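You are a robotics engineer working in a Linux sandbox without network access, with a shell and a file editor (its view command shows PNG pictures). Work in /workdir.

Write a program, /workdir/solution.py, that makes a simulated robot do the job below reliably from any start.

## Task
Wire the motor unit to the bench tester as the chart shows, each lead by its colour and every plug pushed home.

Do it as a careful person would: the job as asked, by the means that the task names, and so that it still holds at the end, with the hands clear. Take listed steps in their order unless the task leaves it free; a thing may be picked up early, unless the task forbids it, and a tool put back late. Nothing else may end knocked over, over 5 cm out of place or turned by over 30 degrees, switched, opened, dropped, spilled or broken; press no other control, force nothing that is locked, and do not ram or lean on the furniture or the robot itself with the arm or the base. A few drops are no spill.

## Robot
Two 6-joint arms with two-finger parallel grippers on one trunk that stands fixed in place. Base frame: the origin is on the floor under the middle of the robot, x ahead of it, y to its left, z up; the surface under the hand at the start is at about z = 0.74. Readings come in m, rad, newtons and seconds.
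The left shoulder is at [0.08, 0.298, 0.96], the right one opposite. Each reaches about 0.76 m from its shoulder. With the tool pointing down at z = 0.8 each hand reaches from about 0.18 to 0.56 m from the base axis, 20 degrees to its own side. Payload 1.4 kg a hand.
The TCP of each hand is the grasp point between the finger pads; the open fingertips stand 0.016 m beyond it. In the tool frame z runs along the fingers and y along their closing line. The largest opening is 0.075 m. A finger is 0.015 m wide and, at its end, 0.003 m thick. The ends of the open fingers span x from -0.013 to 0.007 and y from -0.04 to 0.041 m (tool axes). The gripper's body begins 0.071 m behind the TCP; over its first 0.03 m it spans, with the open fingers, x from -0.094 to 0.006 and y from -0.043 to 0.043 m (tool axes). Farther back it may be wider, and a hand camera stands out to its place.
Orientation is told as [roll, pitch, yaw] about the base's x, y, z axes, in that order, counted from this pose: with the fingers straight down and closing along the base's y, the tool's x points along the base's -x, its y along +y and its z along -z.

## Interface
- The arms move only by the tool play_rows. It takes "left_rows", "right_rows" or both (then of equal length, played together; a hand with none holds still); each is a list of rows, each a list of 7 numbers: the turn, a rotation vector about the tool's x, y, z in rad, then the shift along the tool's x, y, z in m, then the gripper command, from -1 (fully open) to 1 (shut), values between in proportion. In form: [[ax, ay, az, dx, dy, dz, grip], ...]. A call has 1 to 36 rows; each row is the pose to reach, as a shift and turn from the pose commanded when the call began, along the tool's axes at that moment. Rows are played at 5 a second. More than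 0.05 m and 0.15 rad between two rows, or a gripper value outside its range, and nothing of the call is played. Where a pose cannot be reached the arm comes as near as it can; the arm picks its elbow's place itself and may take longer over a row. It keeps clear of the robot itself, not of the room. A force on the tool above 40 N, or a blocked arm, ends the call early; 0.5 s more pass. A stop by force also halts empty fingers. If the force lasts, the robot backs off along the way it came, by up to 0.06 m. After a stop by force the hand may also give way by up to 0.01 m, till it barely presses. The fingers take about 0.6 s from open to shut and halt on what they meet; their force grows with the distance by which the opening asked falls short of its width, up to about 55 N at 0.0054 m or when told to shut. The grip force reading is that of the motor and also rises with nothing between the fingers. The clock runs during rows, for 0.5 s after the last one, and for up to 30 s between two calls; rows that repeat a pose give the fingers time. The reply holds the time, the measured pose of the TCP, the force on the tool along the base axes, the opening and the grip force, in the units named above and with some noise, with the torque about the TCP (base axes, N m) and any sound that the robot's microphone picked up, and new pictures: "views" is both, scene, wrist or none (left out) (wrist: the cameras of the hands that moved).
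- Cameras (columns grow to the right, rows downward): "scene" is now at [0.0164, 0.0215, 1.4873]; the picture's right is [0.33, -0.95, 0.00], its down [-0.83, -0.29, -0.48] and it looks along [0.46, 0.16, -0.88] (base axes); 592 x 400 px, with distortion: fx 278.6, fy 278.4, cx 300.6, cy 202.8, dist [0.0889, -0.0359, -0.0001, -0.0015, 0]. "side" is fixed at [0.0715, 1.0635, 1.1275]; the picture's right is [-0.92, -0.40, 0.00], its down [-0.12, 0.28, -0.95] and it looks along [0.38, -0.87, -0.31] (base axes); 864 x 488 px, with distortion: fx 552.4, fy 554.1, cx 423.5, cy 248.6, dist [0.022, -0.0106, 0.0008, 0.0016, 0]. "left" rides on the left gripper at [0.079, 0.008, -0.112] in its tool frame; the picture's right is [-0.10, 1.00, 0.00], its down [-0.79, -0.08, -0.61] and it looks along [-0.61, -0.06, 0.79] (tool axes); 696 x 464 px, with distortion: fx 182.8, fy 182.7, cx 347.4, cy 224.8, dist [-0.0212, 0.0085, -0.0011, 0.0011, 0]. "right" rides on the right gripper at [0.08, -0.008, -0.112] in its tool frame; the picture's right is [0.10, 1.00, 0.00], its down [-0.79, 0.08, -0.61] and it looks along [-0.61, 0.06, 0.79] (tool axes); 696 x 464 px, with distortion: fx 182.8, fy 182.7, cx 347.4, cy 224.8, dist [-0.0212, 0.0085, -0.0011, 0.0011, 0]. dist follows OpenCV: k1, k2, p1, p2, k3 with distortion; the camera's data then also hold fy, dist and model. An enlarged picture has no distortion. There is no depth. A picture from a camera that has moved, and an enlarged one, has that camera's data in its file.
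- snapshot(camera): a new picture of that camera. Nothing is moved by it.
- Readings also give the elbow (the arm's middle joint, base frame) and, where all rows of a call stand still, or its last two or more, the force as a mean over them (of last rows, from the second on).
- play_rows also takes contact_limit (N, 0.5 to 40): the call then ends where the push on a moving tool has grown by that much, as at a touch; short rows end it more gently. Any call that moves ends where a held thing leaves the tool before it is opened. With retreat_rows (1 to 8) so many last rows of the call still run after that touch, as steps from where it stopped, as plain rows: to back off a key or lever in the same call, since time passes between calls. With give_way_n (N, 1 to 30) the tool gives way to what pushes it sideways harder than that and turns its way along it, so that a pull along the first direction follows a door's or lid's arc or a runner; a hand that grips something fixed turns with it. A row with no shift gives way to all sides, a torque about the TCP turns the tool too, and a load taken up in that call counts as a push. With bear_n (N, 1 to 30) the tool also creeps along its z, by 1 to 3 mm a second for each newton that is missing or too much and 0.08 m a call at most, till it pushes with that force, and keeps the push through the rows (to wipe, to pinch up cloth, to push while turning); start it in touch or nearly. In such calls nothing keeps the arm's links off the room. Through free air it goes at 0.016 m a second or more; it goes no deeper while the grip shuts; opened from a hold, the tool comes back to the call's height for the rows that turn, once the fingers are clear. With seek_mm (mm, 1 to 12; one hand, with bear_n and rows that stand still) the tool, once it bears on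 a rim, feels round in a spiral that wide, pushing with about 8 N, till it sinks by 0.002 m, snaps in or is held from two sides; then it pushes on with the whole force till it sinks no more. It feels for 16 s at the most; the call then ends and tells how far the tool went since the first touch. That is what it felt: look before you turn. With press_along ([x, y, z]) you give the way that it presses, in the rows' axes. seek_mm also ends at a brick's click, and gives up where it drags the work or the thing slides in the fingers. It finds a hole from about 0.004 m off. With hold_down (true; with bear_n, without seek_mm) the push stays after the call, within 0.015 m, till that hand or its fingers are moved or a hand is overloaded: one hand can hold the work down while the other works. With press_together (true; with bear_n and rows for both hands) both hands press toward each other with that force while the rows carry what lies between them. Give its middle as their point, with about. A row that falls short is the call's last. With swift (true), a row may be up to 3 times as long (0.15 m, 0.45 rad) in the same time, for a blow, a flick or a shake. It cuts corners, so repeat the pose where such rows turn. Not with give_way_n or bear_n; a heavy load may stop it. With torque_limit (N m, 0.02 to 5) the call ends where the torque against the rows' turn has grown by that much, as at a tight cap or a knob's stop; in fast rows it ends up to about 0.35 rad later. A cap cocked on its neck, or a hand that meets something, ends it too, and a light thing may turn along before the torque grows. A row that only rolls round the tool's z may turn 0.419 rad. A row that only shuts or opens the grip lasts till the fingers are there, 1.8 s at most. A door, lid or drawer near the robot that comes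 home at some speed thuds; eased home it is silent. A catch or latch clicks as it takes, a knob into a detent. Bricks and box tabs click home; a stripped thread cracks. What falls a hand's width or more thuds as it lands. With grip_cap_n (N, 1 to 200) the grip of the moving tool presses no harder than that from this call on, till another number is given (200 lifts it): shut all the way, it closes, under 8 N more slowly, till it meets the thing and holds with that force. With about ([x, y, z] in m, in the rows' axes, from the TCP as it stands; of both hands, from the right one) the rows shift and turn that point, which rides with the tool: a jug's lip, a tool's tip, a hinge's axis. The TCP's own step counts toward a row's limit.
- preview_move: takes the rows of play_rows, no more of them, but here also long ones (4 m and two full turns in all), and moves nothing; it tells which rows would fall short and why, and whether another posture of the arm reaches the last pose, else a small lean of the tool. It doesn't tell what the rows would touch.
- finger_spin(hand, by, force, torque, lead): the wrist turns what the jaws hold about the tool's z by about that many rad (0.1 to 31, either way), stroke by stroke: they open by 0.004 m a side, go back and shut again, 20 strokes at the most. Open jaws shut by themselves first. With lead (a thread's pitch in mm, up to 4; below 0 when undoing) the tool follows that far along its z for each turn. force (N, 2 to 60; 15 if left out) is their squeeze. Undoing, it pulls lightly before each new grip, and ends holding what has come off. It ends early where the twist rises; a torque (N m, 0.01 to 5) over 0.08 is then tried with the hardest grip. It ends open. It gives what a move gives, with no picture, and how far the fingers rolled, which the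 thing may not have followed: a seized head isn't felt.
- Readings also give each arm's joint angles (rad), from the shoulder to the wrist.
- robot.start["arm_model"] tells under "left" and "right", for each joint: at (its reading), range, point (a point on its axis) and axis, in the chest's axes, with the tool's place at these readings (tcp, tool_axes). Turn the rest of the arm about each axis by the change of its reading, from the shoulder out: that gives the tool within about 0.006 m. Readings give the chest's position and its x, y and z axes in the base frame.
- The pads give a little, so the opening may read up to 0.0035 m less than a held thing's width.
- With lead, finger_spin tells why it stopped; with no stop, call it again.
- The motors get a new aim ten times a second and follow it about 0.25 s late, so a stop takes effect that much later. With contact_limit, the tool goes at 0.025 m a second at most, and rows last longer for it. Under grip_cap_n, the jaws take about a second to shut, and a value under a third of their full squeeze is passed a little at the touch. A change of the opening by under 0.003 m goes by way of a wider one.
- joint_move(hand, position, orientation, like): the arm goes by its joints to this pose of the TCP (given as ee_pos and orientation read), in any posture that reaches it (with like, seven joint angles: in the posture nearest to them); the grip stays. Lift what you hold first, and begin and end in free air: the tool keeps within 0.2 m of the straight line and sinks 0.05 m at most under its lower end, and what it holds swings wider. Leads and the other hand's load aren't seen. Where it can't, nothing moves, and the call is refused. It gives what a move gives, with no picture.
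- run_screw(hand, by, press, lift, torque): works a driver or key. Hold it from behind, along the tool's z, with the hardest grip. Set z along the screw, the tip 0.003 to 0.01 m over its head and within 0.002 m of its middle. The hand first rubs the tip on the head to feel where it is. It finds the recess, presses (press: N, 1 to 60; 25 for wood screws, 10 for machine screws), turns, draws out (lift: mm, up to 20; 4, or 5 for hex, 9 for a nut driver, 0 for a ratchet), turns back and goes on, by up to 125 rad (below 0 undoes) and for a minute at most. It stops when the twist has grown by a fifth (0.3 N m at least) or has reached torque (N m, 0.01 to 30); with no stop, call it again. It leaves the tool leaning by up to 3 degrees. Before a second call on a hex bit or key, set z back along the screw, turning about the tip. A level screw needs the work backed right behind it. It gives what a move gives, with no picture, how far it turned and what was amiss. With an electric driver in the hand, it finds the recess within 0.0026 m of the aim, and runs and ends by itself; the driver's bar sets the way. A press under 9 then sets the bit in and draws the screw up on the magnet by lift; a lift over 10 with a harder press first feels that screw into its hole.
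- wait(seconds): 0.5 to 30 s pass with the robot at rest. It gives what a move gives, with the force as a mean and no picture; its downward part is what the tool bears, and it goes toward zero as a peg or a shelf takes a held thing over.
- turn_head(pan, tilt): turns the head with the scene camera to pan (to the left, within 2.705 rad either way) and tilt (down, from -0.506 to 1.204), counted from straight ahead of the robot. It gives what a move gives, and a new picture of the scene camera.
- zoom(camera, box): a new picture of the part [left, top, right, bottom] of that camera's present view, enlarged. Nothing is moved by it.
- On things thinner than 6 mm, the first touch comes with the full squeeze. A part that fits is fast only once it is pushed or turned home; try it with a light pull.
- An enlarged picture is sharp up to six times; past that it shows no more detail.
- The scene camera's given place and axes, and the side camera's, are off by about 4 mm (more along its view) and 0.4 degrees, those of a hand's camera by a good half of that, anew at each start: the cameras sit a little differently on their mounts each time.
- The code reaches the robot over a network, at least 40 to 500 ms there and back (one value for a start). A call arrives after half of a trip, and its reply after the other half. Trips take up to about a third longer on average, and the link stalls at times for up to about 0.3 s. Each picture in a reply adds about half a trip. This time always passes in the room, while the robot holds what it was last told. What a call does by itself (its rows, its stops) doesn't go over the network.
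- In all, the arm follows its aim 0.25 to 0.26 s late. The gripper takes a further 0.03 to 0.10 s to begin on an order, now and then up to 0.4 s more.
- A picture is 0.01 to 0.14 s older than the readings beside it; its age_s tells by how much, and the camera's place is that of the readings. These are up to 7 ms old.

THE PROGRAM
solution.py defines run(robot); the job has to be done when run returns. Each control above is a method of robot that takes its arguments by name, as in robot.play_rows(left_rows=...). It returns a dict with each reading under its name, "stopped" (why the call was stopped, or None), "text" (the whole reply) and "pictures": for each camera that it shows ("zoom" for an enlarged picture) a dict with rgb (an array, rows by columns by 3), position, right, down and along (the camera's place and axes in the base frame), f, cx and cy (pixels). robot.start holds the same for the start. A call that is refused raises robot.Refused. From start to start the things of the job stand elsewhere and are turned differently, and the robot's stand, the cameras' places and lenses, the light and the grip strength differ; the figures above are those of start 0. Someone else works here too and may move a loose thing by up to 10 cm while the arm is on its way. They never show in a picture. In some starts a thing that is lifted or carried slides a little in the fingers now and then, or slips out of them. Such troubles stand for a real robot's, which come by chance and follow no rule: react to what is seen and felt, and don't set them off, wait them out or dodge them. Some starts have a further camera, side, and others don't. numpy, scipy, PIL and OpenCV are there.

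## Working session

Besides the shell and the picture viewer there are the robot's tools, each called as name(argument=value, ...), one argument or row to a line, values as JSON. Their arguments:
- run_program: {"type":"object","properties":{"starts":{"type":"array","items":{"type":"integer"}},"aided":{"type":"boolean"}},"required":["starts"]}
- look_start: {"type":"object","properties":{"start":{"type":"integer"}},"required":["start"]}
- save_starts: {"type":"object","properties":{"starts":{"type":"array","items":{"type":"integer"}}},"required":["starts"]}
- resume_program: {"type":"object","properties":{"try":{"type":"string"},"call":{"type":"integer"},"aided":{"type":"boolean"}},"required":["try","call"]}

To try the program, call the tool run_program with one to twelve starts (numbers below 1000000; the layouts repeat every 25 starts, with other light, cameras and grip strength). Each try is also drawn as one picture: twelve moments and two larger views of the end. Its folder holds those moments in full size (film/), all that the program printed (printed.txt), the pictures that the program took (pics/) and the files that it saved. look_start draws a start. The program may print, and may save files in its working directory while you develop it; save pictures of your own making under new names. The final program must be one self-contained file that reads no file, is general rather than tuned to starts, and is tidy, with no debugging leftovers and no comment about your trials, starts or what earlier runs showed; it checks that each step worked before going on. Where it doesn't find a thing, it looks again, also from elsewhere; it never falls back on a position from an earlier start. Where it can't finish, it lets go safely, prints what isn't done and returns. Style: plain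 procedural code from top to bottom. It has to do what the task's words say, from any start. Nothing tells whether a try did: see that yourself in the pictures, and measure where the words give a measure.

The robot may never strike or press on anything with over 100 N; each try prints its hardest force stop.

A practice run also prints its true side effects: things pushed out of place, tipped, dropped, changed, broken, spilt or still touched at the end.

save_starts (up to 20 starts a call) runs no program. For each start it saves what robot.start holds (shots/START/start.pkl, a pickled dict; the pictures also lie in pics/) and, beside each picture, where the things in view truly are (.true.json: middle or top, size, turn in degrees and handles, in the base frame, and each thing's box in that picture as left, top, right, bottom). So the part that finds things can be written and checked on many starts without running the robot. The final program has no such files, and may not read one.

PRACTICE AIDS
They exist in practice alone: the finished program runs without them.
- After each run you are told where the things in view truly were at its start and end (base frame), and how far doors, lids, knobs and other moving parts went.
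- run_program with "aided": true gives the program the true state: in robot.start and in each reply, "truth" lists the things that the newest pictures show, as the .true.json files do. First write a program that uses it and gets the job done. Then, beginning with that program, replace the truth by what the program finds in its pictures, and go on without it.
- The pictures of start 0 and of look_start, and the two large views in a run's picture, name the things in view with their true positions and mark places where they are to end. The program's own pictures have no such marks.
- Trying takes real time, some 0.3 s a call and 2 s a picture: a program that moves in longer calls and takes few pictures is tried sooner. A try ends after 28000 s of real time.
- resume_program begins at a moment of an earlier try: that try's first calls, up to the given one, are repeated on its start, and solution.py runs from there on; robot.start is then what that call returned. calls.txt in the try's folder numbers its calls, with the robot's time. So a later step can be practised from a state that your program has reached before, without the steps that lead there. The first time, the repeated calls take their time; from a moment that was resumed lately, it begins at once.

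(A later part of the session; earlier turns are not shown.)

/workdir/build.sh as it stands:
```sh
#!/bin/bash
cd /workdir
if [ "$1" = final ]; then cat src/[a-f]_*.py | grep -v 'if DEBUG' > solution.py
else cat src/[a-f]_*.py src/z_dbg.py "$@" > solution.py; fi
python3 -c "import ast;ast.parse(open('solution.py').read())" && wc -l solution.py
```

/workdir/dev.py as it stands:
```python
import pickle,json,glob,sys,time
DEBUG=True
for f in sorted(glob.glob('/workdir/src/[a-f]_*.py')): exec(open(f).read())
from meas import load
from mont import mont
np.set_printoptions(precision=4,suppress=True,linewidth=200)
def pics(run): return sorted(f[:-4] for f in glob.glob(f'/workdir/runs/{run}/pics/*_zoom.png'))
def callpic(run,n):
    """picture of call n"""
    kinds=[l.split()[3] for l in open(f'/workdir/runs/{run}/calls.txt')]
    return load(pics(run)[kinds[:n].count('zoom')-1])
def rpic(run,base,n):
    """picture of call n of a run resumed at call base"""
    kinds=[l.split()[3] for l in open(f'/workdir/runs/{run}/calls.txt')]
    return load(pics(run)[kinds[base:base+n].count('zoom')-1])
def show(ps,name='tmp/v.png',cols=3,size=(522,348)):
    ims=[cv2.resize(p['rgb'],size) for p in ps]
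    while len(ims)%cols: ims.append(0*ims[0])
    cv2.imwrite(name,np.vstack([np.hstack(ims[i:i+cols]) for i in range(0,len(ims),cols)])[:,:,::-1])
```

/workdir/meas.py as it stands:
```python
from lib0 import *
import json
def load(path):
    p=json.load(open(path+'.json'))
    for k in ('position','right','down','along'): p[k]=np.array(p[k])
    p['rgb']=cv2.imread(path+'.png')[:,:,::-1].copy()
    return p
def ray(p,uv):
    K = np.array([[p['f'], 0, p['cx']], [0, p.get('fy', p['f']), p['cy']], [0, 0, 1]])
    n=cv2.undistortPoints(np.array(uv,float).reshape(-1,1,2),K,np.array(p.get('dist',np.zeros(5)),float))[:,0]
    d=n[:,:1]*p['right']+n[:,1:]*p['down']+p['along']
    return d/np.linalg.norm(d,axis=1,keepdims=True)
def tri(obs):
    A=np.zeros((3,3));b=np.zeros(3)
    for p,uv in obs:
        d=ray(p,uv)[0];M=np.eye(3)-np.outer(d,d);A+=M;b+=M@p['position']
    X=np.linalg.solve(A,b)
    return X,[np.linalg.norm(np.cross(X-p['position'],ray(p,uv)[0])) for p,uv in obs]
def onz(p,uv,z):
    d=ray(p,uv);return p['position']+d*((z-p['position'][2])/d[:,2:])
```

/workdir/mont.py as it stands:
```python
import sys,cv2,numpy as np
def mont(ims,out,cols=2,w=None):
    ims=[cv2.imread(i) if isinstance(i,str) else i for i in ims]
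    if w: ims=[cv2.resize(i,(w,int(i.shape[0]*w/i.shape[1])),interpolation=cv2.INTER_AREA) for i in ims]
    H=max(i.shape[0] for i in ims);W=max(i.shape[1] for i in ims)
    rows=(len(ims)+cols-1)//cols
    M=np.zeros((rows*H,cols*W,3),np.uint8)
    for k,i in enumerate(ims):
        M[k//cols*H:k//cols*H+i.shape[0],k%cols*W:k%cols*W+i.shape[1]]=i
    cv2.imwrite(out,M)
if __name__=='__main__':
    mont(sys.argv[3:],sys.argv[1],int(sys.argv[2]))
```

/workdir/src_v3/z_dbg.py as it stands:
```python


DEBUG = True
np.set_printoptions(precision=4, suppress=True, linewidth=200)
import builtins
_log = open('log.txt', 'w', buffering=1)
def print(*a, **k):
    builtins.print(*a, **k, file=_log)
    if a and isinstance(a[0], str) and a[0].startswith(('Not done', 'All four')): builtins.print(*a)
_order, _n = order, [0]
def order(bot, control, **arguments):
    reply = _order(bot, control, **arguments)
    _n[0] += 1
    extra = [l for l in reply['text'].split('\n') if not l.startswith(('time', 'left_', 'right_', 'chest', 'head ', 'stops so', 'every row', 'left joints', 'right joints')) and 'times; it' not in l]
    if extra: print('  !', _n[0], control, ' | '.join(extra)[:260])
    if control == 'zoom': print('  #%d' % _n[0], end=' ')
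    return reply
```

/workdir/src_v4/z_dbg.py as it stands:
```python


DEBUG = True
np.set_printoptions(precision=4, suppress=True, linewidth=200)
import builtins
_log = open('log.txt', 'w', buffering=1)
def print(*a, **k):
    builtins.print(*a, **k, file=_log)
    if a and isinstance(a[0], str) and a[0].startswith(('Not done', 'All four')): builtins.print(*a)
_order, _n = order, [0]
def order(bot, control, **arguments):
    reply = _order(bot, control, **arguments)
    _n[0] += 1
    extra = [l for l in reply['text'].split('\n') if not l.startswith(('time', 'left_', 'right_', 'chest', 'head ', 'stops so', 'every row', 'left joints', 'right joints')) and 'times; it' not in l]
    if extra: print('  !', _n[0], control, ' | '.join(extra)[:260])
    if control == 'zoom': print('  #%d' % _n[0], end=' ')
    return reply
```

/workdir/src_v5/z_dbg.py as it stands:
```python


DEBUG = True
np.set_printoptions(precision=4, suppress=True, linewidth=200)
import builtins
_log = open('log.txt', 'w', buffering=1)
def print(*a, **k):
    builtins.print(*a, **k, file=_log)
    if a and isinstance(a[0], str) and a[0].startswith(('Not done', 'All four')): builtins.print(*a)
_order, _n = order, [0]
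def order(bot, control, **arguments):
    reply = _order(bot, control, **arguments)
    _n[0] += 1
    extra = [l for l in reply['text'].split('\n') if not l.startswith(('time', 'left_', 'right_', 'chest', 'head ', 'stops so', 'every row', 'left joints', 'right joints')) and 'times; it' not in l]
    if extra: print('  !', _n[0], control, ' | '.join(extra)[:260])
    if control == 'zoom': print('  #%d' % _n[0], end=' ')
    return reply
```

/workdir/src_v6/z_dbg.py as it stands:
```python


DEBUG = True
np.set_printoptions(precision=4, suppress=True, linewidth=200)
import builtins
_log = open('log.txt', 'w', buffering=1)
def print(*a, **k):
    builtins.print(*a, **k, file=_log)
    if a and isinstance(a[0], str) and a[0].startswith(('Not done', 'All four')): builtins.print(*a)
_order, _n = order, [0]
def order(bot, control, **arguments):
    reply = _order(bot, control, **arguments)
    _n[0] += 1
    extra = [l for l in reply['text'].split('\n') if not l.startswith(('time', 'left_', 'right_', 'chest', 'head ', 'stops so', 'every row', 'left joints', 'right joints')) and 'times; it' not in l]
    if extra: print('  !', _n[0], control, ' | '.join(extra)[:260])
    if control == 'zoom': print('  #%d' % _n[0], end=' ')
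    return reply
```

run_program(
  starts=[5009,5010,5011,5012,5013,5014,5015,5019,5020,5021,5022,5023],
)

```text
start 5009: the program ran to its end; ended at 386 s after 239 calls; force stops 0; side effects: none; picture: runs/041_start5009/film.png
truly, at the start (base frame, m): red lead middle [0.404, 0.17, 0.743]; red plug middle [0.433, 0.543, 0.747], turned -28.0 degrees; red plug middle [0.433, -0.203, 0.747], turned -152.0 degrees; blue lead middle [0.293, 0.192, 0.743]; blue plug middle [0.329, 0.564, 0.747], turned -29.0 degrees; blue plug middle [0.315, -0.182, 0.747], turned -153.0 degrees; yellow lead middle [0.45, 0.17, 0.743]; yellow plug middle [0.479, 0.543, 0.747], turned -28.0 degrees; yellow plug middle [0.479, -0.203, 0.747], turned -152.0 degrees; green lead middle [0.358, 0.17, 0.743]; green plug middle [0.387, 0.543, 0.747], turned -28.0 degrees; green plug middle [0.387, -0.203, 0.747], turned -152.0 degrees
truly, at the end (base frame, m): red lead middle [0.388, 0.185, 0.754]; red plug middle [0.502, 0.482, 0.782], turned -89.0 degrees; red plug middle [0.502, -0.094, 0.782], turned -90.0 degrees; blue lead middle [0.34, 0.194, 0.755]; blue plug middle [0.502, 0.434, 0.782], turned -90.0 degrees; blue plug middle [0.502, 0.002, 0.782], turned -90.0 degrees; yellow lead middle [0.379, 0.121, 0.754]; yellow plug middle [0.502, 0.386, 0.782], turned -90.0 degrees; yellow plug middle [0.502, -0.142, 0.782], turned -90.0 degrees; green lead middle [0.332, 0.173, 0.754]; green plug middle [0.502, 0.338, 0.782], turned -90.0 degrees; green plug middle [0.502, -0.046, 0.782], turned -90.0 degrees; outlet guard middle [0.355, 0.77, 0.77], turned -90.0 degrees
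All four leads are wired as the chart shows.

start 5010: the program ran to its end; ended at 441 s after 237 calls; force stops 0; side effects: none; picture: runs/041_start5010/film.png
truly, at the start (base frame, m): red lead middle [0.404, 0.07, 0.743]; red plug middle [0.433, 0.443, 0.747], turned -28.0 degrees; red plug middle [0.433, -0.303, 0.747], turned -152.0 degrees; blue lead middle [0.29, 0.068, 0.743]; blue plug middle [0.3, 0.442, 0.747], turned -25.0 degrees; blue plug middle [0.339, -0.303, 0.747], turned -149.0 degrees; yellow lead middle [0.45, 0.07, 0.743]; yellow plug middle [0.479, 0.443, 0.747], turned -28.0 degrees; yellow plug middle [0.479, -0.303, 0.747], turned -152.0 degrees; green lead middle [0.358, 0.07, 0.743]; green plug middle [0.387, 0.443, 0.747], turned -28.0 degrees; green plug middle [0.387, -0.303, 0.747], turned -152.0 degrees
truly, at the end (base frame, m): red lead middle [0.389, 0.086, 0.754]; red plug middle [0.502, 0.382, 0.782], turned -89.0 degrees; red plug middle [0.502, -0.194, 0.782], turned -89.0 degrees; blue lead middle [0.341, 0.092, 0.754]; blue plug middle [0.502, 0.334, 0.782], turned -90.0 degrees; blue plug middle [0.502, -0.098, 0.782], turned -89.0 degrees; yellow lead middle [0.378, 0.017, 0.754]; yellow plug middle [0.502, 0.286, 0.782], turned -90.0 degrees; yellow plug middle [0.502, -0.242, 0.782], turned -89.0 degrees; green lead middle [0.331, 0.071, 0.754]; green plug middle [0.502, 0.238, 0.782], turned -90.0 degrees; green plug middle [0.502, -0.146, 0.782], turned -89.0 degrees; outlet guard middle [0.355, 0.67, 0.77], turned -90.0 degrees
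All four leads are wired as the chart shows.

start 5011: the program ran to its end; ended at 470 s after 265 calls; force stops 0; side effects: none; picture: runs/041_start5011/film.png
truly, at the start (base frame, m): red lead middle [0.354, 0.12, 0.743]; red plug middle [0.383, 0.493, 0.747], turned -28.0 degrees; red plug middle [0.383, -0.253, 0.747], turned -152.0 degrees; blue lead middle [0.25, 0.121, 0.743]; blue plug middle [0.29, 0.493, 0.747], turned -30.0 degrees; blue plug middle [0.269, -0.253, 0.747], turned -154.0 degrees; yellow lead middle [0.4, 0.12, 0.743]; yellow plug middle [0.429, 0.493, 0.747], turned -28.0 degrees; yellow plug middle [0.429, -0.253, 0.747], turned -152.0 degrees; green lead middle [0.308, 0.12, 0.743]; green plug middle [0.337, 0.493, 0.747], turned -28.0 degrees; green plug middle [0.337, -0.253, 0.747], turned -152.0 degrees; wiring chart middle [0.714, 0.156, 0.891], turned -88.0 degrees
truly, at the end (base frame, m): red lead middle [0.342, 0.137, 0.754]; red plug middle [0.452, 0.432, 0.782], turned -90.0 degrees; red plug middle [0.452, -0.144, 0.782], turned -90.0 degrees; blue lead middle [0.298, 0.132, 0.756]; blue plug middle [0.452, 0.384, 0.782], turned -90.0 degrees; blue plug middle [0.452, -0.048, 0.782], turned -89.0 degrees; yellow lead middle [0.328, 0.064, 0.753]; yellow plug middle [0.452, 0.336, 0.782], turned -90.0 degrees; yellow plug middle [0.452, -0.192, 0.782], turned -90.0 degrees; green lead middle [0.275, 0.097, 0.753]; green plug middle [0.452, 0.288, 0.782], turned -90.0 degrees; green plug middle [0.452, -0.096, 0.782], turned -90.0 degrees; outlet guard middle [0.305, 0.72, 0.77], turned -90.0 degrees; new impeller middle [0.43, 0.69, 0.752], turned -80.0 degrees
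All four leads are wired as the chart shows.

start 5012: the program ran to its end; ended at 385 s after 234 calls; force stops 0; side effects: none; picture: runs/041_start5012/film.png
truly, at the start (base frame, m): red lead middle [0.404, 0.07, 0.743]; red plug middle [0.433, 0.443, 0.747], turned -28.0 degrees; red plug middle [0.433, -0.303, 0.747], turned -152.0 degrees; blue lead middle [0.302, 0.056, 0.743]; blue plug middle [0.325, 0.43, 0.747], turned -27.0 degrees; blue plug middle [0.337, -0.317, 0.747], turned -151.0 degrees; yellow lead middle [0.45, 0.07, 0.743]; yellow plug middle [0.479, 0.443, 0.747], turned -28.0 degrees; yellow plug middle [0.479, -0.303, 0.747], turned -152.0 degrees; green lead middle [0.358, 0.07, 0.743]; green plug middle [0.387, 0.443, 0.747], turned -28.0 degrees; green plug middle [0.387, -0.303, 0.747], turned -152.0 degrees
truly, at the end (base frame, m): red lead middle [0.383, 0.09, 0.754]; red plug middle [0.502, 0.382, 0.782], turned -90.0 degrees; red plug middle [0.502, -0.194, 0.782], turned -90.0 degrees; blue lead middle [0.342, 0.092, 0.754]; blue plug middle [0.502, 0.334, 0.782], turned -90.0 degrees; blue plug middle [0.502, -0.098, 0.782], turned -90.0 degrees; yellow lead middle [0.383, 0.014, 0.753]; yellow plug middle [0.502, 0.286, 0.782], turned -90.0 degrees; yellow plug middle [0.502, -0.242, 0.782], turned -90.0 degrees; green lead middle [0.331, 0.073, 0.753]; green plug middle [0.502, 0.238, 0.782], turned -90.0 degrees; green plug middle [0.502, -0.146, 0.782], turned -90.0 degrees; outlet guard middle [0.355, 0.67, 0.77], turned -90.0 degrees
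All four leads are wired as the chart shows.

start 5013: the program ran to its end; ended at 377 s after 228 calls; force stops 0; side effects: none; picture: runs/041_start5013/film.png
truly, at the start (base frame, m): red lead middle [0.404, 0.17, 0.743]; red plug middle [0.433, 0.543, 0.747], turned -28.0 degrees; red plug middle [0.433, -0.203, 0.747], turned -152.0 degrees; blue lead middle [0.278, 0.15, 0.743]; blue plug middle [0.302, 0.523, 0.747], turned -27.0 degrees; blue plug middle [0.314, -0.223, 0.747], turned -151.0 degrees; yellow lead middle [0.452, 0.103, 0.743]; yellow plug middle [0.449, 0.478, 0.747], turned -23.0 degrees; yellow plug middle [0.512, -0.266, 0.747], turned -147.0 degrees; green lead middle [0.343, 0.176, 0.743]; green plug middle [0.365, 0.55, 0.747], turned -27.0 degrees; green plug middle [0.379, -0.196, 0.747], turned -151.0 degrees
truly, at the end (base frame, m): red lead middle [0.389, 0.189, 0.753]; red plug middle [0.502, 0.482, 0.782], turned -91.0 degrees; red plug middle [0.502, -0.094, 0.782], turned -90.0 degrees; blue lead middle [0.34, 0.193, 0.754]; blue plug middle [0.501, 0.434, 0.782], turned -91.0 degrees; blue plug middle [0.502, 0.002, 0.782], turned -90.0 degrees; yellow lead middle [0.378, 0.123, 0.753]; yellow plug middle [0.502, 0.386, 0.782], turned -90.0 degrees; yellow plug middle [0.502, -0.143, 0.782], turned -88.0 degrees; green lead middle [0.33, 0.169, 0.753]; green plug middle [0.502, 0.338, 0.782], turned -90.0 degrees; green plug middle [0.502, -0.046, 0.782], turned -90.0 degrees; outlet guard middle [0.355, 0.77, 0.77], turned -90.0 degrees
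All four leads are wired as the chart shows.

start 5014: the program ran to its end; ended at 589 s after 300 calls; force stops 0; side effects: none; picture: runs/041_start5014/film.png
truly, at the start (base frame, m): red lead middle [0.354, 0.22, 0.743]; red plug middle [0.383, 0.593, 0.747], turned -28.0 degrees; red plug middle [0.383, -0.153, 0.747], turned -152.0 degrees; blue lead middle [0.224, 0.238, 0.743]; blue plug middle [0.249, 0.612, 0.747], turned -27.0 degrees; blue plug middle [0.257, -0.135, 0.747], turned -151.0 degrees; yellow lead middle [0.4, 0.22, 0.743]; yellow plug middle [0.429, 0.593, 0.747], turned -28.0 degrees; yellow plug middle [0.429, -0.153, 0.747], turned -152.0 degrees; green lead middle [0.296, 0.231, 0.743]; green plug middle [0.331, 0.604, 0.747], turned -29.0 degrees; green plug middle [0.32, -0.143, 0.747], turned -153.0 degrees
truly, at the end (base frame, m): red lead middle [0.337, 0.236, 0.754]; red plug middle [0.452, 0.532, 0.782], turned -89.0 degrees; red plug middle [0.452, -0.044, 0.782], turned -89.0 degrees; blue lead middle [0.291, 0.242, 0.755]; blue plug middle [0.452, 0.484, 0.782], turned -90.0 degrees; blue plug middle [0.452, 0.052, 0.782], turned -89.0 degrees; yellow lead middle [0.326, 0.169, 0.754]; yellow plug middle [0.452, 0.436, 0.782], turned -90.0 degrees; yellow plug middle [0.452, -0.092, 0.782], turned -90.0 degrees; green lead middle [0.276, 0.198, 0.754]; green plug middle [0.451, 0.388, 0.782], turned -90.0 degrees; green plug middle [0.452, 0.004, 0.782], turned -89.0 degrees; outlet guard middle [0.305, 0.82, 0.77], turned -90.0 degrees
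All four leads are wired as the chart shows.

start 5015: the program ran to its end; ended at 431 s after 230 calls; force stops 0; side effects: none; picture: runs/041_start5015/film.png
truly, at the start (base frame, m): red lead middle [0.404, 0.22, 0.743]; red plug middle [0.433, 0.593, 0.747], turned -28.0 degrees; red plug middle [0.433, -0.153, 0.747], turned -152.0 degrees; blue lead middle [0.29, 0.226, 0.743]; blue plug middle [0.321, 0.599, 0.747], turned -28.0 degrees; blue plug middle [0.317, -0.148, 0.747], turned -152.0 degrees; yellow lead middle [0.45, 0.22, 0.743]; yellow plug middle [0.479, 0.593, 0.747], turned -28.0 degrees; yellow plug middle [0.479, -0.153, 0.747], turned -152.0 degrees; green lead middle [0.35, 0.217, 0.743]; green plug middle [0.384, 0.59, 0.747], turned -29.0 degrees; green plug middle [0.375, -0.157, 0.747], turned -153.0 degrees
truly, at the end (base frame, m): red lead middle [0.387, 0.236, 0.754]; red plug middle [0.502, 0.532, 0.782], turned -90.0 degrees; red plug middle [0.502, -0.044, 0.782], turned -89.0 degrees; blue lead middle [0.34, 0.244, 0.754]; blue plug middle [0.502, 0.484, 0.782], turned -90.0 degrees; blue plug middle [0.502, 0.052, 0.782], turned -90.0 degrees; yellow lead middle [0.378, 0.169, 0.754]; yellow plug middle [0.502, 0.436, 0.782], turned -90.0 degrees; yellow plug middle [0.502, -0.092, 0.782], turned -90.0 degrees; green lead middle [0.331, 0.224, 0.754]; green plug middle [0.502, 0.388, 0.782], turned -90.0 degrees; green plug middle [0.502, 0.004, 0.782], turned -89.0 degrees; outlet guard middle [0.355, 0.82, 0.77], turned -90.0 degrees
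All four leads are wired as the chart shows.

start 5019: the program ran to its end; ended at 586 s after 329 calls; force stops 0; side effects: none; picture: runs/041_start5019/film.png
truly, at the start (base frame, m): red lead middle [0.404, 0.17, 0.743]; red plug middle [0.433, 0.543, 0.747], turned -28.0 degrees; red plug middle [0.433, -0.203, 0.747], turned -152.0 degrees; blue lead middle [0.289, 0.183, 0.743]; blue plug middle [0.327, 0.556, 0.747], turned -29.0 degrees; blue plug middle [0.309, -0.191, 0.747], turned -153.0 degrees; yellow lead middle [0.45, 0.17, 0.743]; yellow plug middle [0.479, 0.543, 0.747], turned -28.0 degrees; yellow plug middle [0.479, -0.203, 0.747], turned -152.0 degrees; green lead middle [0.358, 0.17, 0.743]; green plug middle [0.387, 0.543, 0.747], turned -28.0 degrees; green plug middle [0.387, -0.203, 0.747], turned -152.0 degrees
truly, at the end (base frame, m): red lead middle [0.392, 0.187, 0.754]; red plug middle [0.502, 0.482, 0.782], turned -90.0 degrees; red plug middle [0.501, -0.094, 0.783], turned -88.0 degrees; blue lead middle [0.341, 0.192, 0.754]; blue plug middle [0.502, 0.434, 0.782], turned -90.0 degrees; blue plug middle [0.502, 0.002, 0.782], turned -90.0 degrees; yellow lead middle [0.378, 0.119, 0.754]; yellow plug middle [0.502, 0.386, 0.782], turned -90.0 degrees; yellow plug middle [0.502, -0.142, 0.782], turned -89.0 degrees; green lead middle [0.33, 0.171, 0.753]; green plug middle [0.502, 0.338, 0.782], turned -90.0 degrees; green plug middle [0.502, -0.046, 0.782], turned -90.0 degrees; outlet guard middle [0.355, 0.77, 0.77], turned -90.0 degrees
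All four leads are wired as the chart shows.

start 5020: the program ran to its end; ended at 515 s after 266 calls; force stops 0; side effects: none; picture: runs/041_start5020/film.png
truly, at the start (base frame, m): red lead middle [0.354, 0.22, 0.743]; red plug middle [0.383, 0.593, 0.747], turned -28.0 degrees; red plug middle [0.383, -0.153, 0.747], turned -152.0 degrees; blue lead middle [0.248, 0.223, 0.743]; blue plug middle [0.268, 0.597, 0.747], turned -27.0 degrees; blue plug middle [0.287, -0.15, 0.747], turned -151.0 degrees; yellow lead middle [0.4, 0.22, 0.743]; yellow plug middle [0.429, 0.593, 0.747], turned -28.0 degrees; yellow plug middle [0.429, -0.153, 0.747], turned -152.0 degrees; green lead middle [0.308, 0.22, 0.743]; green plug middle [0.337, 0.593, 0.747], turned -28.0 degrees; green plug middle [0.337, -0.153, 0.747], turned -152.0 degrees
truly, at the end (base frame, m): red lead middle [0.341, 0.237, 0.754]; red plug middle [0.452, 0.532, 0.782], turned -90.0 degrees; red plug middle [0.452, -0.044, 0.782], turned -89.0 degrees; blue lead middle [0.293, 0.238, 0.754]; blue plug middle [0.452, 0.484, 0.782], turned -90.0 degrees; blue plug middle [0.452, 0.052, 0.782], turned -90.0 degrees; yellow lead middle [0.328, 0.168, 0.753]; yellow plug middle [0.452, 0.436, 0.782], turned -90.0 degrees; yellow plug middle [0.452, -0.092, 0.782], turned -90.0 degrees; green lead middle [0.281, 0.224, 0.753]; green plug middle [0.452, 0.388, 0.782], turned -90.0 degrees; green plug middle [0.452, 0.004, 0.782], turned -90.0 degrees; outlet guard middle [0.305, 0.82, 0.77], turned -90.0 degrees
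All four leads are wired as the chart shows.

start 5021: the program ran to its end; ended at 1199 s after 745 calls; force stops 1, the hardest at 40 N; side effects: none; picture: runs/041_start5021/film.png
truly, at the start (base frame, m): red lead middle [0.391, 0.287, 0.743]; red plug middle [0.479, 0.648, 0.747], turned -36.0 degrees; red plug middle [0.353, -0.081, 0.747], turned -161.0 degrees; blue lead middle [0.246, 0.169, 0.743]; blue plug middle [0.273, 0.543, 0.747], turned -28.0 degrees; blue plug middle [0.277, -0.204, 0.747], turned -152.0 degrees; yellow lead middle [0.402, 0.152, 0.743]; yellow plug middle [0.397, 0.525, 0.747], turned -23.0 degrees; yellow plug middle [0.457, -0.216, 0.747], turned -147.0 degrees; green lead middle [0.317, 0.205, 0.743]; green plug middle [0.33, 0.579, 0.747], turned -26.0 degrees; green plug middle [0.363, -0.166, 0.747], turned -150.0 degrees
truly, at the end (base frame, m): red lead middle [0.336, 0.256, 0.754]; red plug middle [0.451, 0.531, 0.781], turned -87.0 degrees; red plug middle [0.452, -0.044, 0.782], turned -92.0 degrees; blue lead middle [0.292, 0.24, 0.754]; blue plug middle [0.451, 0.484, 0.781], turned -91.0 degrees; blue plug middle [0.451, 0.052, 0.782], turned -88.0 degrees; yellow lead middle [0.332, 0.162, 0.754]; yellow plug middle [0.451, 0.436, 0.782], turned -89.0 degrees; yellow plug middle [0.452, -0.092, 0.782], turned -90.0 degrees; green lead middle [0.275, 0.2, 0.754]; green plug middle [0.451, 0.388, 0.783], turned -89.0 degrees; green plug middle [0.451, 0.004, 0.783], turned -89.0 degrees; outlet guard middle [0.305, 0.82, 0.77], turned -90.0 degrees
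All four leads are wired as the chart shows.

start 5022: the program ran to its end; ended at 524 s after 290 calls; force stops 0; side effects: none; picture: runs/041_start5022/film.png
truly, at the start (base frame, m): red lead middle [0.354, 0.07, 0.743]; red plug middle [0.383, 0.443, 0.747], turned -28.0 degrees; red plug middle [0.383, -0.303, 0.747], turned -152.0 degrees; blue lead middle [0.235, 0.078, 0.743]; blue plug middle [0.256, 0.452, 0.747], turned -27.0 degrees; blue plug middle [0.273, -0.294, 0.747], turned -151.0 degrees; yellow lead middle [0.414, 0.012, 0.743]; yellow plug middle [0.416, 0.386, 0.747], turned -24.0 degrees; yellow plug middle [0.469, -0.359, 0.747], turned -148.0 degrees; green lead middle [0.297, 0.072, 0.743]; green plug middle [0.321, 0.446, 0.747], turned -27.0 degrees; green plug middle [0.331, -0.301, 0.747], turned -151.0 degrees
truly, at the end (base frame, m): red lead middle [0.34, 0.088, 0.754]; red plug middle [0.452, 0.382, 0.782], turned -90.0 degrees; red plug middle [0.452, -0.194, 0.782], turned -90.0 degrees; blue lead middle [0.29, 0.094, 0.754]; blue plug middle [0.452, 0.334, 0.781], turned -91.0 degrees; blue plug middle [0.452, -0.098, 0.782], turned -90.0 degrees; yellow lead middle [0.331, 0.02, 0.753]; yellow plug middle [0.452, 0.286, 0.782], turned -90.0 degrees; yellow plug middle [0.452, -0.242, 0.782], turned -90.0 degrees; green lead middle [0.28, 0.073, 0.753]; green plug middle [0.452, 0.238, 0.782], turned -91.0 degrees; green plug middle [0.452, -0.146, 0.782], turned -90.0 degrees; outlet guard middle [0.305, 0.67, 0.77], turned -90.0 degrees; new impeller middle [0.43, 0.64, 0.752], turned -80.0 degrees
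All four leads are wired as the chart shows.

start 5023: the program ran to its end; ended at 456 s after 262 calls; force stops 0; side effects: none; picture: runs/041_start5023/film.png
truly, at the start (base frame, m): red lead middle [0.354, 0.17, 0.743]; red plug middle [0.383, 0.543, 0.747], turned -28.0 degrees; red plug middle [0.383, -0.203, 0.747], turned -152.0 degrees; blue lead middle [0.245, 0.153, 0.743]; blue plug middle [0.269, 0.526, 0.747], turned -27.0 degrees; blue plug middle [0.279, -0.22, 0.747], turned -151.0 degrees; yellow lead middle [0.4, 0.17, 0.743]; yellow plug middle [0.429, 0.543, 0.747], turned -28.0 degrees; yellow plug middle [0.429, -0.203, 0.747], turned -152.0 degrees; green lead middle [0.308, 0.17, 0.743]; green plug middle [0.337, 0.543, 0.747], turned -28.0 degrees; green plug middle [0.337, -0.203, 0.747], turned -152.0 degrees
truly, at the end (base frame, m): red lead middle [0.34, 0.187, 0.754]; red plug middle [0.452, 0.482, 0.782], turned -90.0 degrees; red plug middle [0.452, -0.094, 0.782], turned -90.0 degrees; blue lead middle [0.294, 0.188, 0.754]; blue plug middle [0.452, 0.434, 0.782], turned -90.0 degrees; blue plug middle [0.452, 0.002, 0.782], turned -90.0 degrees; yellow lead middle [0.328, 0.117, 0.753]; yellow plug middle [0.452, 0.386, 0.782], turned -90.0 degrees; yellow plug middle [0.452, -0.142, 0.782], turned -90.0 degrees; green lead middle [0.281, 0.173, 0.753]; green plug middle [0.452, 0.338, 0.782], turned -90.0 degrees; green plug middle [0.452, -0.046, 0.782], turned -90.0 degrees; outlet guard middle [0.305, 0.77, 0.77], turned -90.0 degrees; new impeller middle [0.43, 0.74, 0.752], turned -80.0 degrees
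All four leads are wired as the chart shows.
```

View /workdir/runs/041_start5021/film.png

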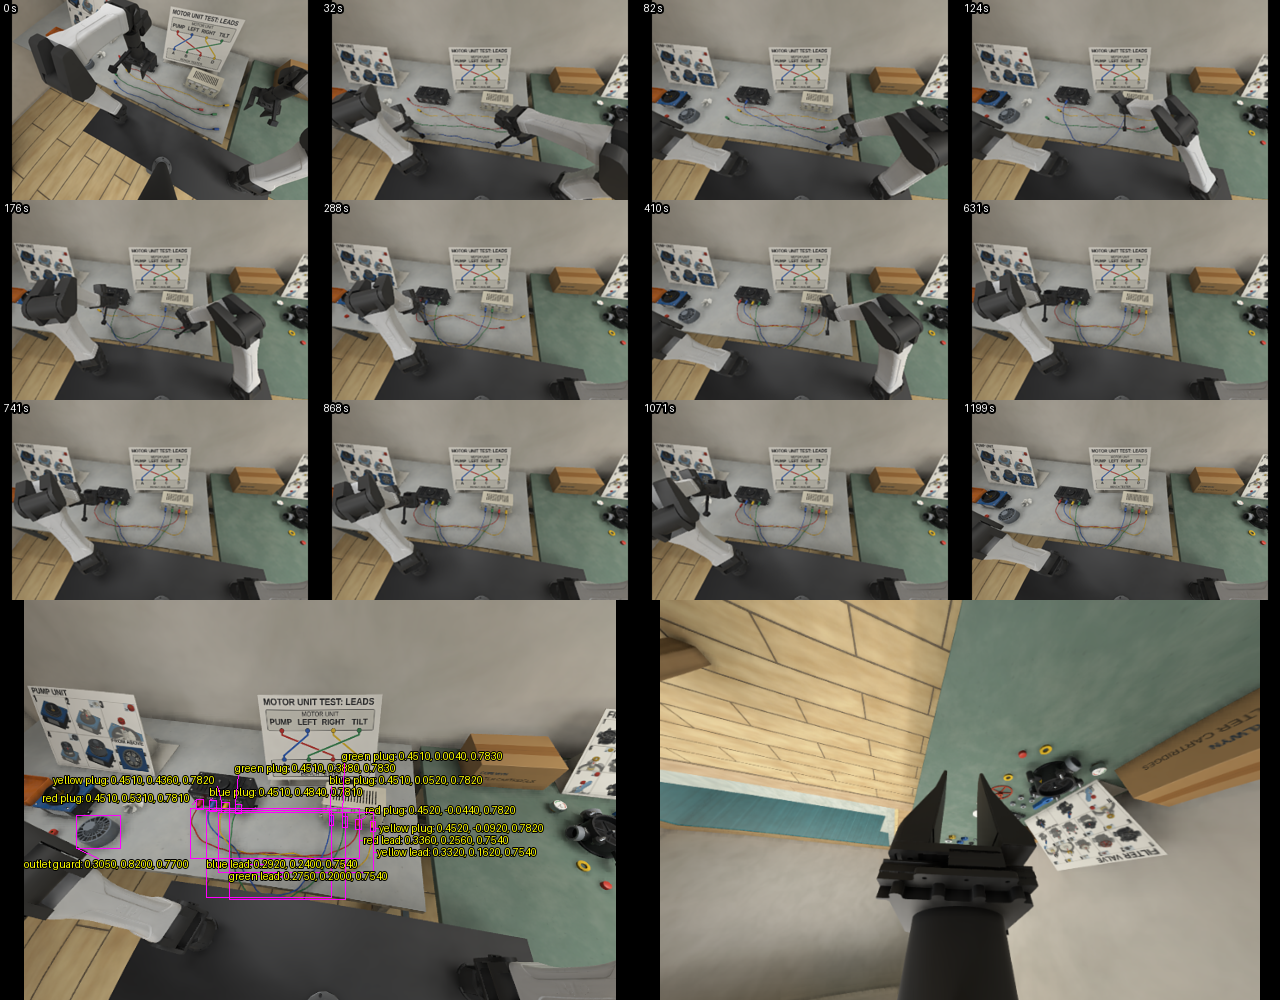

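```bash
cd /workdir && head -5 runs/041_start5021/calls.txt | cut -c1-250; wc -l runs/041_start5021/calls.txt; grep -i 'snap\|stopped\|heard' runs/041_start5021/calls.txt | cut -c1-170 | head -50; ls runs/041_start5021/pics | wc -l; ./build.sh
```

```text
1 3.2 s play_rows
2 6.7 s play_rows
3 8.1 s turn_head
4 8.3 s zoom
5 8.5 s zoom
745 runs/041_start5021/calls.txt
564
1286 solution.py
```

run_program(
  starts=[5021,5019,5014],
)

```text
start 5021: the program ran to its end; ended at 450 s after 291 calls; force stops 1, the hardest at 40 N; side effects: none; picture: runs/042_start5021/film.png
truly, at the start (base frame, m): red lead middle [0.391, 0.287, 0.743]; red plug middle [0.479, 0.648, 0.747], turned -36.0 degrees; red plug middle [0.353, -0.081, 0.747], turned -161.0 degrees; blue lead middle [0.246, 0.169, 0.743]; blue plug middle [0.273, 0.543, 0.747], turned -28.0 degrees; blue plug middle [0.277, -0.204, 0.747], turned -152.0 degrees; yellow lead middle [0.402, 0.152, 0.743]; yellow plug middle [0.397, 0.525, 0.747], turned -23.0 degrees; yellow plug middle [0.457, -0.216, 0.747], turned -147.0 degrees; green lead middle [0.317, 0.205, 0.743]; green plug middle [0.33, 0.579, 0.747], turned -26.0 degrees; green plug middle [0.363, -0.166, 0.747], turned -150.0 degrees
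truly, at the end (base frame, m): red lead middle [0.341, 0.257, 0.753]; red plug middle [0.451, 0.532, 0.783], turned -90.0 degrees; red plug middle [0.452, -0.044, 0.783], turned -89.0 degrees; blue lead middle [0.289, 0.245, 0.755]; blue plug middle [0.451, 0.484, 0.781], turned -90.0 degrees; blue plug middle [0.451, 0.052, 0.782], turned -88.0 degrees; yellow lead middle [0.337, 0.161, 0.754]; yellow plug middle [0.451, 0.436, 0.783], turned -89.0 degrees; yellow plug middle [0.452, -0.092, 0.782], turned -91.0 degrees; green lead middle [0.276, 0.2, 0.753]; green plug middle [0.451, 0.388, 0.783], turned -89.0 degrees; green plug middle [0.451, 0.004, 0.783], turned -89.0 degrees; outlet guard middle [0.305, 0.82, 0.77], turned -90.0 degrees
All four leads are wired as the chart shows.

start 5019: the program ran to its end; ended at 479 s after 254 calls; force stops 0; side effects: none; picture: runs/042_start5019/film.png
truly, at the start (base frame, m): red lead middle [0.404, 0.17, 0.743]; red plug middle [0.433, 0.543, 0.747], turned -28.0 degrees; red plug middle [0.433, -0.203, 0.747], turned -152.0 degrees; blue lead middle [0.289, 0.183, 0.743]; blue plug middle [0.327, 0.556, 0.747], turned -29.0 degrees; blue plug middle [0.309, -0.191, 0.747], turned -153.0 degrees; yellow lead middle [0.45, 0.17, 0.743]; yellow plug middle [0.479, 0.543, 0.747], turned -28.0 degrees; yellow plug middle [0.479, -0.203, 0.747], turned -152.0 degrees; green lead middle [0.358, 0.17, 0.743]; green plug middle [0.387, 0.543, 0.747], turned -28.0 degrees; green plug middle [0.387, -0.203, 0.747], turned -152.0 degrees
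truly, at the end (base frame, m): red lead middle [0.391, 0.188, 0.753]; red plug middle [0.502, 0.482, 0.782], turned -90.0 degrees; red plug middle [0.502, -0.094, 0.782], turned -90.0 degrees; blue lead middle [0.341, 0.192, 0.754]; blue plug middle [0.502, 0.434, 0.782], turned -90.0 degrees; blue plug middle [0.502, 0.002, 0.782], turned -90.0 degrees; yellow lead middle [0.378, 0.119, 0.753]; yellow plug middle [0.502, 0.386, 0.782], turned -90.0 degrees; yellow plug middle [0.502, -0.142, 0.782], turned -89.0 degrees; green lead middle [0.331, 0.172, 0.753]; green plug middle [0.502, 0.338, 0.782], turned -90.0 degrees; green plug middle [0.502, -0.046, 0.782], turned -90.0 degrees; outlet guard middle [0.355, 0.77, 0.77], turned -90.0 degrees
All four leads are wired as the chart shows.

start 5014: the program ran to its end; ended at 664 s after 345 calls; force stops 0; side effects: none; picture: runs/042_start5014/film.png
truly, at the start (base frame, m): red lead middle [0.354, 0.22, 0.743]; red plug middle [0.383, 0.593, 0.747], turned -28.0 degrees; red plug middle [0.383, -0.153, 0.747], turned -152.0 degrees; blue lead middle [0.224, 0.238, 0.743]; blue plug middle [0.249, 0.612, 0.747], turned -27.0 degrees; blue plug middle [0.257, -0.135, 0.747], turned -151.0 degrees; yellow lead middle [0.4, 0.22, 0.743]; yellow plug middle [0.429, 0.593, 0.747], turned -28.0 degrees; yellow plug middle [0.429, -0.153, 0.747], turned -152.0 degrees; green lead middle [0.296, 0.231, 0.743]; green plug middle [0.331, 0.604, 0.747], turned -29.0 degrees; green plug middle [0.32, -0.143, 0.747], turned -153.0 degrees
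truly, at the end (base frame, m): red lead middle [0.336, 0.25, 0.757]; red plug middle [0.452, 0.532, 0.782], turned -90.0 degrees; red plug middle [0.452, -0.044, 0.782], turned -90.0 degrees; blue lead middle [0.289, 0.243, 0.755]; blue plug middle [0.452, 0.484, 0.782], turned -90.0 degrees; blue plug middle [0.451, 0.052, 0.782], turned -89.0 degrees; yellow lead middle [0.33, 0.172, 0.754]; yellow plug middle [0.452, 0.436, 0.782], turned -90.0 degrees; yellow plug middle [0.452, -0.092, 0.782], turned -90.0 degrees; green lead middle [0.281, 0.223, 0.754]; green plug middle [0.451, 0.388, 0.782], turned -90.0 degrees; green plug middle [0.452, 0.004, 0.782], turned -89.0 degrees; outlet guard middle [0.305, 0.82, 0.77], turned -90.0 degrees
All four leads are wired as the chart shows.
```

```bash
cd /workdir && python3 summ.py 042; grep 'carry\|    tip\|push\|home\|MISS\|seated\|check\|limit\|blocked' runs/042_start5021/log.txt | cut -c1-130 | tail -95
```

```text
042_start5014 <Tb 33s CLEAR> Mb4 Tb4 Mg4 Tg4 My4 Mr1(328s stopped*1 room*1 NOSNAP fit0.4) Mr1(370s room*1 NOSNAP) Mr1(407s room*1 NOSNAP) Mr1(445s room*1 NOSNAP) Tr5 <Ty 520s CLEAR> Ty5 Mr5 | min 0.2 OK
042_start5019 Tb4 Mb4 Mg4(147s room*3 fit0.57) Tg4 <My 212s stopped*1> My4 <Mr 262s stopped*1> Mr1(284s room*1 NOSNAP) Mr4 Tr4 <Ty 398s CLEAR> Ty4 | min 0.5 OK
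042_start5021 <Mb 8s rehover> <Tb 39s CLEAR> Mb4 Tb5 Mg4 Tg4 Mr5 <My 274s w0.0222 stopped*1> My4 Tr4 <Ty 385s nohover w0.0304> Ty4 | min -0.3 OK
=== 53 s motor unit blue try 1 carry
    tip [-34.3   0.3  -4.8] [ 0.1 -1.3]
    tip [-11.8   1.4   1. ] [-0.3  0.6]
    tip [-2.2  0.9  0.9] [-0.1  0.2]
    tip [ 5.   0.  -0.2] [ 0.2 -0.4]
    home heard: snap [-15.9, -3.4, -1.8]
    seated 2.0 [-25.1, -4.9, 5.4]
=== 108 s tester blue try 2 carry
    tip [-30.4   5.5   7.2] [-3.9  6.1]
    tip [-13.1   2.    1. ] [0.9 1.1]
    tip [-3.5  1.3 -0.1] [0.2 0. ]
    tip [ 8.2  0.1 -1.2] [0.3 0. ]
    tip [12.4  0.1 -1.1] [0.4 0.2]
    push [19.2  2.3 -2.6]
    home heard: snap [-15.4, -0.6, -2.4]
    seated 2.0 [-25.7, -7.8, -0.6]
=== 169 s motor unit green try 1 carry
    tip [-22.3   0.3  -1. ] [0.6 3.1]
    tip [-9.9  0.5  1.1] [-0.6  0.4]
    tip [-3.2 -0.   0.9] [-0.4 -0.2]
    tip [ 5.2 -0.1  0.1] [-0.9 -1.6]
    home heard: snap [-16.5, -2.1, 1.5]
    seated 1.8 [-19.9, -1.8, 6.0]
=== 199 s tester green try 1 carry
    tip [-21.2  -3.1   7.2] [0.2 2. ]
    tip [-10.    1.5   0.6] [-0.   0.3]
    tip [-3.3 -0.  -0.4] [0.3 0.2]
    tip [ 7.6  0.4 -0.7] [ 0.9 -0.2]
    home heard: snap [-15.0, -4.6, -0.9]
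    seated 2.0 [-18.7, -2.6, 0.4]
=== 241 s motor unit red try 1 carry
    tip [-17.2  -2.5  -0.2] [-1.9 -3.1]
    tip [-2.6  0.9  0.8] [-0.1 -0.1]
    tip [ 7.2 -1.  -1.2] [-0.2  0.2]
    tip [10.3 -1.1 -1.2] [-0.1  0.1]
    push [16.6 -1.3 -2.2]
    tip [12.1 -1.2 -1.2] [-0.2  0.4]
    push [27.3  2.5 -7.5]
    home heard: snap [-17.2, -1.5, -5.2]
    seated 1.5 [-29.4, -8.2, 1.4]
  ! 193 play_rows stopped in row 1 (left hand): the force on the tool passed its limit at 40 N (the readings are from after the st
=== 313 s motor unit yellow try 2 carry
    tip [-19.1  -1.5   1.5] [2.1 4.3]
    tip [-1.  -0.2  2.5] [-0.2  0.5]
    tip [-3.3  0.   0. ] [-0. -0.]
    tip [ 6.2  0.1 -0.2] [ 0.4 -0.4]
    home heard: snap [-14.5, -1.2, -2.7]
    seated 2.0 [-16.9, -0.6, 7.3]
=== 357 s tester red try 1 carry
    tip [-13.6  -2.3   3.2] [-0.3 -1.1]
    tip [-2.3  1.6  0.1] [0.4 0.2]
    tip [-3.7 -0.8 -0.4] [-0.   0.1]
    tip [ 6.8  0.2 -0.4] [ 0.1 -0.2]
    home heard: snap [-17.6, -4.3, 1.6]
    seated 1.4 [-18.6, -3.1, 5.0]
=== 420 s tester yellow try 2 carry
    tip [-14.7  -2.2   3.8] [ 0.8 -1. ]
    tip [-4.   1.7 -0.9] [ 0.5 -0.1]
    tip [-3.3 -0.5 -0.4] [-0.   0.2]
    tip [ 8.1  0.7 -0.8] [-0.  -0.1]
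    home heard: snap [-15.1, -3.9, -3.6]
    seated 2.0 [-17.1, -2.4, 2.2]
  #290 check motor unit green home [0.6 0.3 0. ] 0.9
check motor unit yellow home [0.6 0.3 0. ] 0.87
check motor unit blue home [-0.3 -0.9 -0. ] 0.84
check motor unit red home [-0.3  0.5  0. ] 0.87
  #291 check tester blue home [ 0.4 -0.3  0. ] 0.85
check tester green home [ 0.6 -0.1  0. ] 0.92
check tester red home [0.7 0.2 0. ] 0.86
check tester yellow home [0.6 0.5 0. ] 0.88
```

```bash
cd /workdir && cat mkresume2.py | cut -c1-200 | head -30; python3 - <<'E'
import re
L=[l.split() for l in open('runs/041_start5021/calls.txt')]
out='';
for n,t,_,c in (l[:4] for l in L):
    if float(t)<400: continue
    ch={'play_rows':'p','zoom':'z','preview_move':'v','turn_head':'H','joint_move':'J'}.get(c,'?')
    if int(n)%50==0: out+='\n[%s %ss]'%(n,t)
    out+=ch
print(out)
E
ls runs/041_start5021/pics | sed -n '1,6p'; grep -n "def callpic" -A12 dev.py | cut -c1-160
```

```text
"""python3 mkresume2.py RUN: as mkresume, for a run without log"""
import sys,base64,zlib
exec(open('dev.py').read())
run=sys.argv[1]; boxes={}
for n in range(4,10):
    pic=callpic(run,n); rows=socket_rows(pic)
    print(n,round(pic['f']),len(rows))
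    if rows and pic['f']>1100:
        box=learn_box(pic,rows[0]); name='motor unit' if box['shade']<0.75 else 'tester'
        boxes[name]=dict(box,height=BOX_HEIGHT[name],by_hand={})
src=open('mkresume.py').read()
exec(src[src.index('def plain'):])
pzpzpzpzppppppzzppzpzpzpzpzpzpzpppzpzpzp
[300 468.2s]zpzpzpppzpzpzpzpzpzpzpppzpzpzpzpppzzzvppzvpzpzppzp
[350 542.2s]zpzpzpzpzpzpppzpzpzpzpzpzpzpppzpzpzpzpzpzpzpppzpzp
[400 622.8s]zpzpzpzpzpzpppppppppzvppzvpzpzppzpzpzpzpzpzpzpppzp
[450 705.1s]zpzpzpzpzpzpppzpzpzpzpzpzppzpzpzpzpzpzpzpppppppppz
[500 792.4s]vppzvpzpzppzpzpzpzpzpzpzpppzpzpzpzpzpzpzpzpppzpzpz
[550 877.2s]pzpzpzpzppzpzpzpzpzpzpzpppppppppzvppzvpzpzppzpzpzp
[600 959.2s]zpzpzpzppzpzpzpzpzpzpzpppzpzpzpzpzpzpzpzpppzpzpzpz
[650 1042.3s]pzpzpzpppppppppzvppzvpzpzppzpzpzpzpzpzpzpppzpzpzpz
[700 1123.7s]pzpzpzppzzpppppppzvppzvpzpzppzpzpzpzpzppppppzz
000_left.json
000_left.png
000_right.json
000_right.png
000_scene.json
000_scene.png
8:def callpic(run,n):
9-    """picture of call n"""
10-    kinds=[l.split()[3] for l in open(f'/workdir/runs/{run}/calls.txt')]
11-    return load(pics(run)[kinds[:n].count('zoom')-1])
12-def rpic(run,base,n):
13-    """picture of call n of a run resumed at call base"""
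14-    kinds=[l.split()[3] for l in open(f'/workdir/runs/{run}/calls.txt')]
15-    return load(pics(run)[kinds[base:base+n].count('zoom')-1])
16-def show(ps,name='tmp/v.png',cols=3,size=(522,348)):
17-    ims=[cv2.resize(p['rgb'],size) for p in ps]
18-    while len(ims)%cols: ims.append(0*ims[0])
19-    cv2.imwrite(name,np.vstack([np.hstack(ims[i:i+cols]) for i in range(0,len(ims),cols)])[:,:,::-1])
```

```bash
cd /workdir && python3 - <<'E'
exec(open('dev.py').read())
run='041_start5021'
kinds=[l.split()[3] for l in open(f'runs/{run}/calls.txt')]
zs=[i+1 for i,k in enumerate(kinds) if k=='zoom']
print([z for z in zs if 330<z<372], [z for z in zs if z>705])
sel=[336,347,351,353,355,357,359,361,365]
sel=[min(zs,key=lambda z:abs(z-s)) for s in sel]; print(sel)
show([callpic(run,n) for n in sel])
E
```

```text
[334, 335, 336, 340, 343, 345, 348, 350, 352, 354, 356, 358, 360, 364, 366, 368, 370] [708, 709, 717, 721, 724, 726, 729, 731, 733, 735, 737, 744, 745]
[336, 348, 350, 352, 354, 356, 358, 360, 364]
```

View /workdir/tmp/v.png

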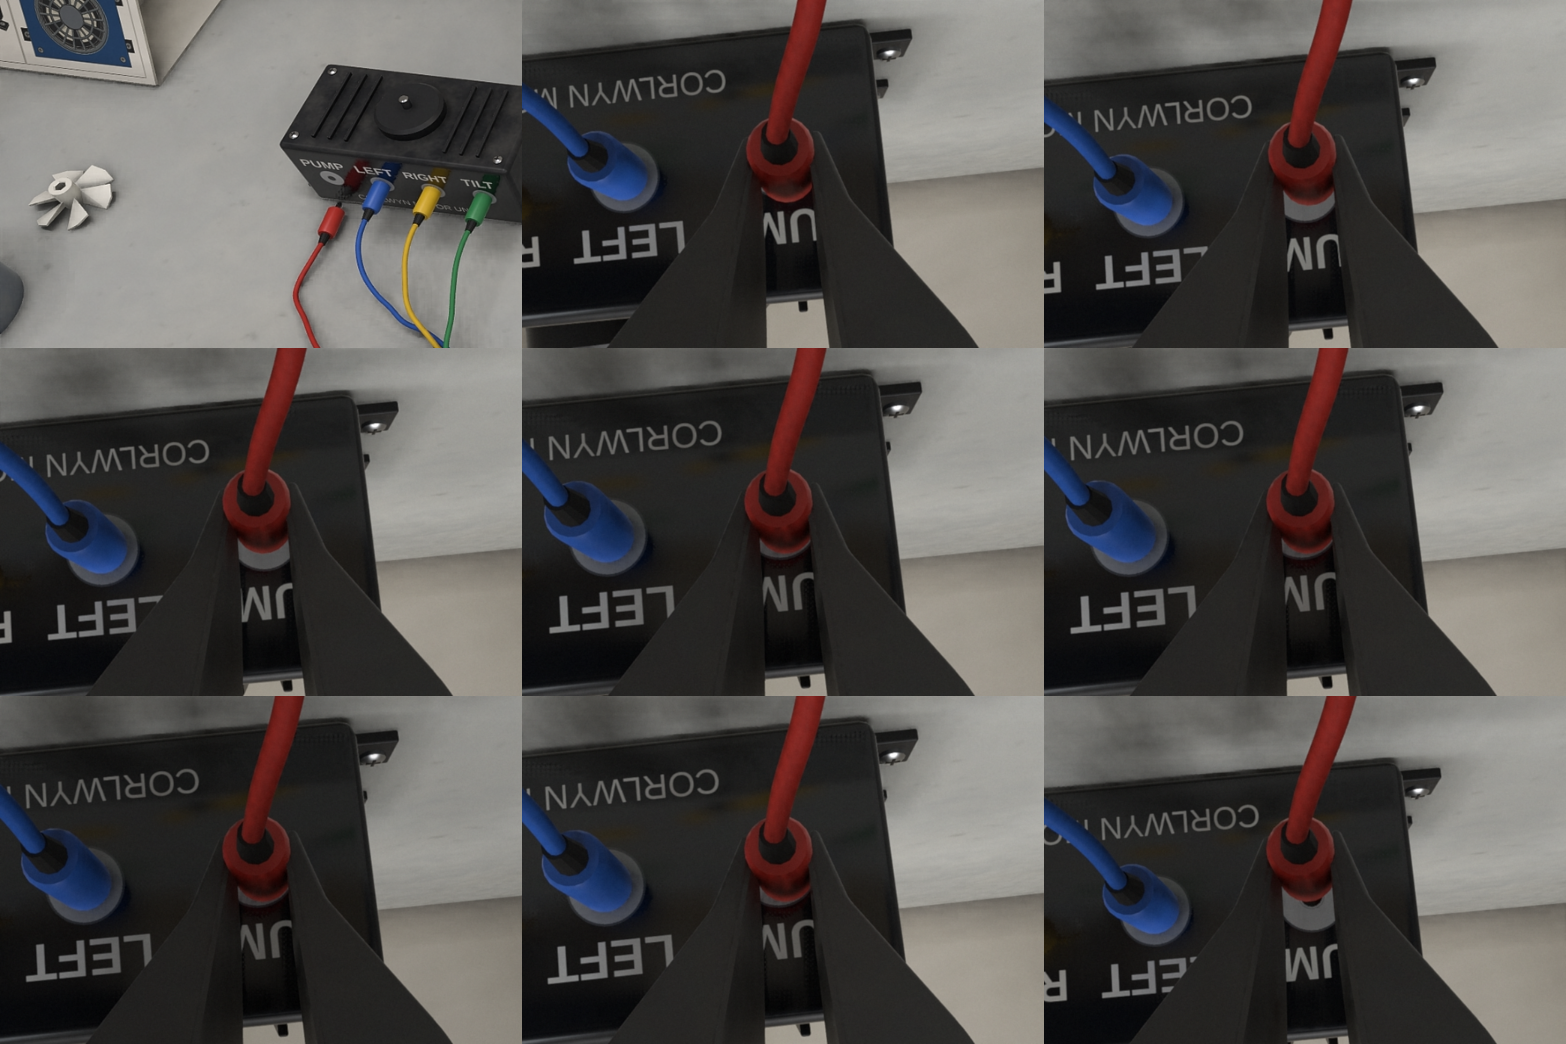

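```bash
cd /workdir && python3 mkresume2.py 041_start5021 | cut -c1-200 && ./build.sh resume_run.py && sed -n 330,336p runs/041_start5021/calls.txt
```

```text
4 872 1
5 1409 1
6 836 1
7 1404 1
8 778 0
9 1024 1
{'motor unit': array([0.4733, 0.464 , 0.7852]), 'tester': array([ 0.4712, -0.0173,  0.7896])}
1308 solution.py
330 513.6 s zoom
331 515.8 s play_rows
332 517.4 s play_rows
333 520.9 s play_rows
334 521.0 s zoom
335 521.5 s zoom
336 522.2 s zoom
```

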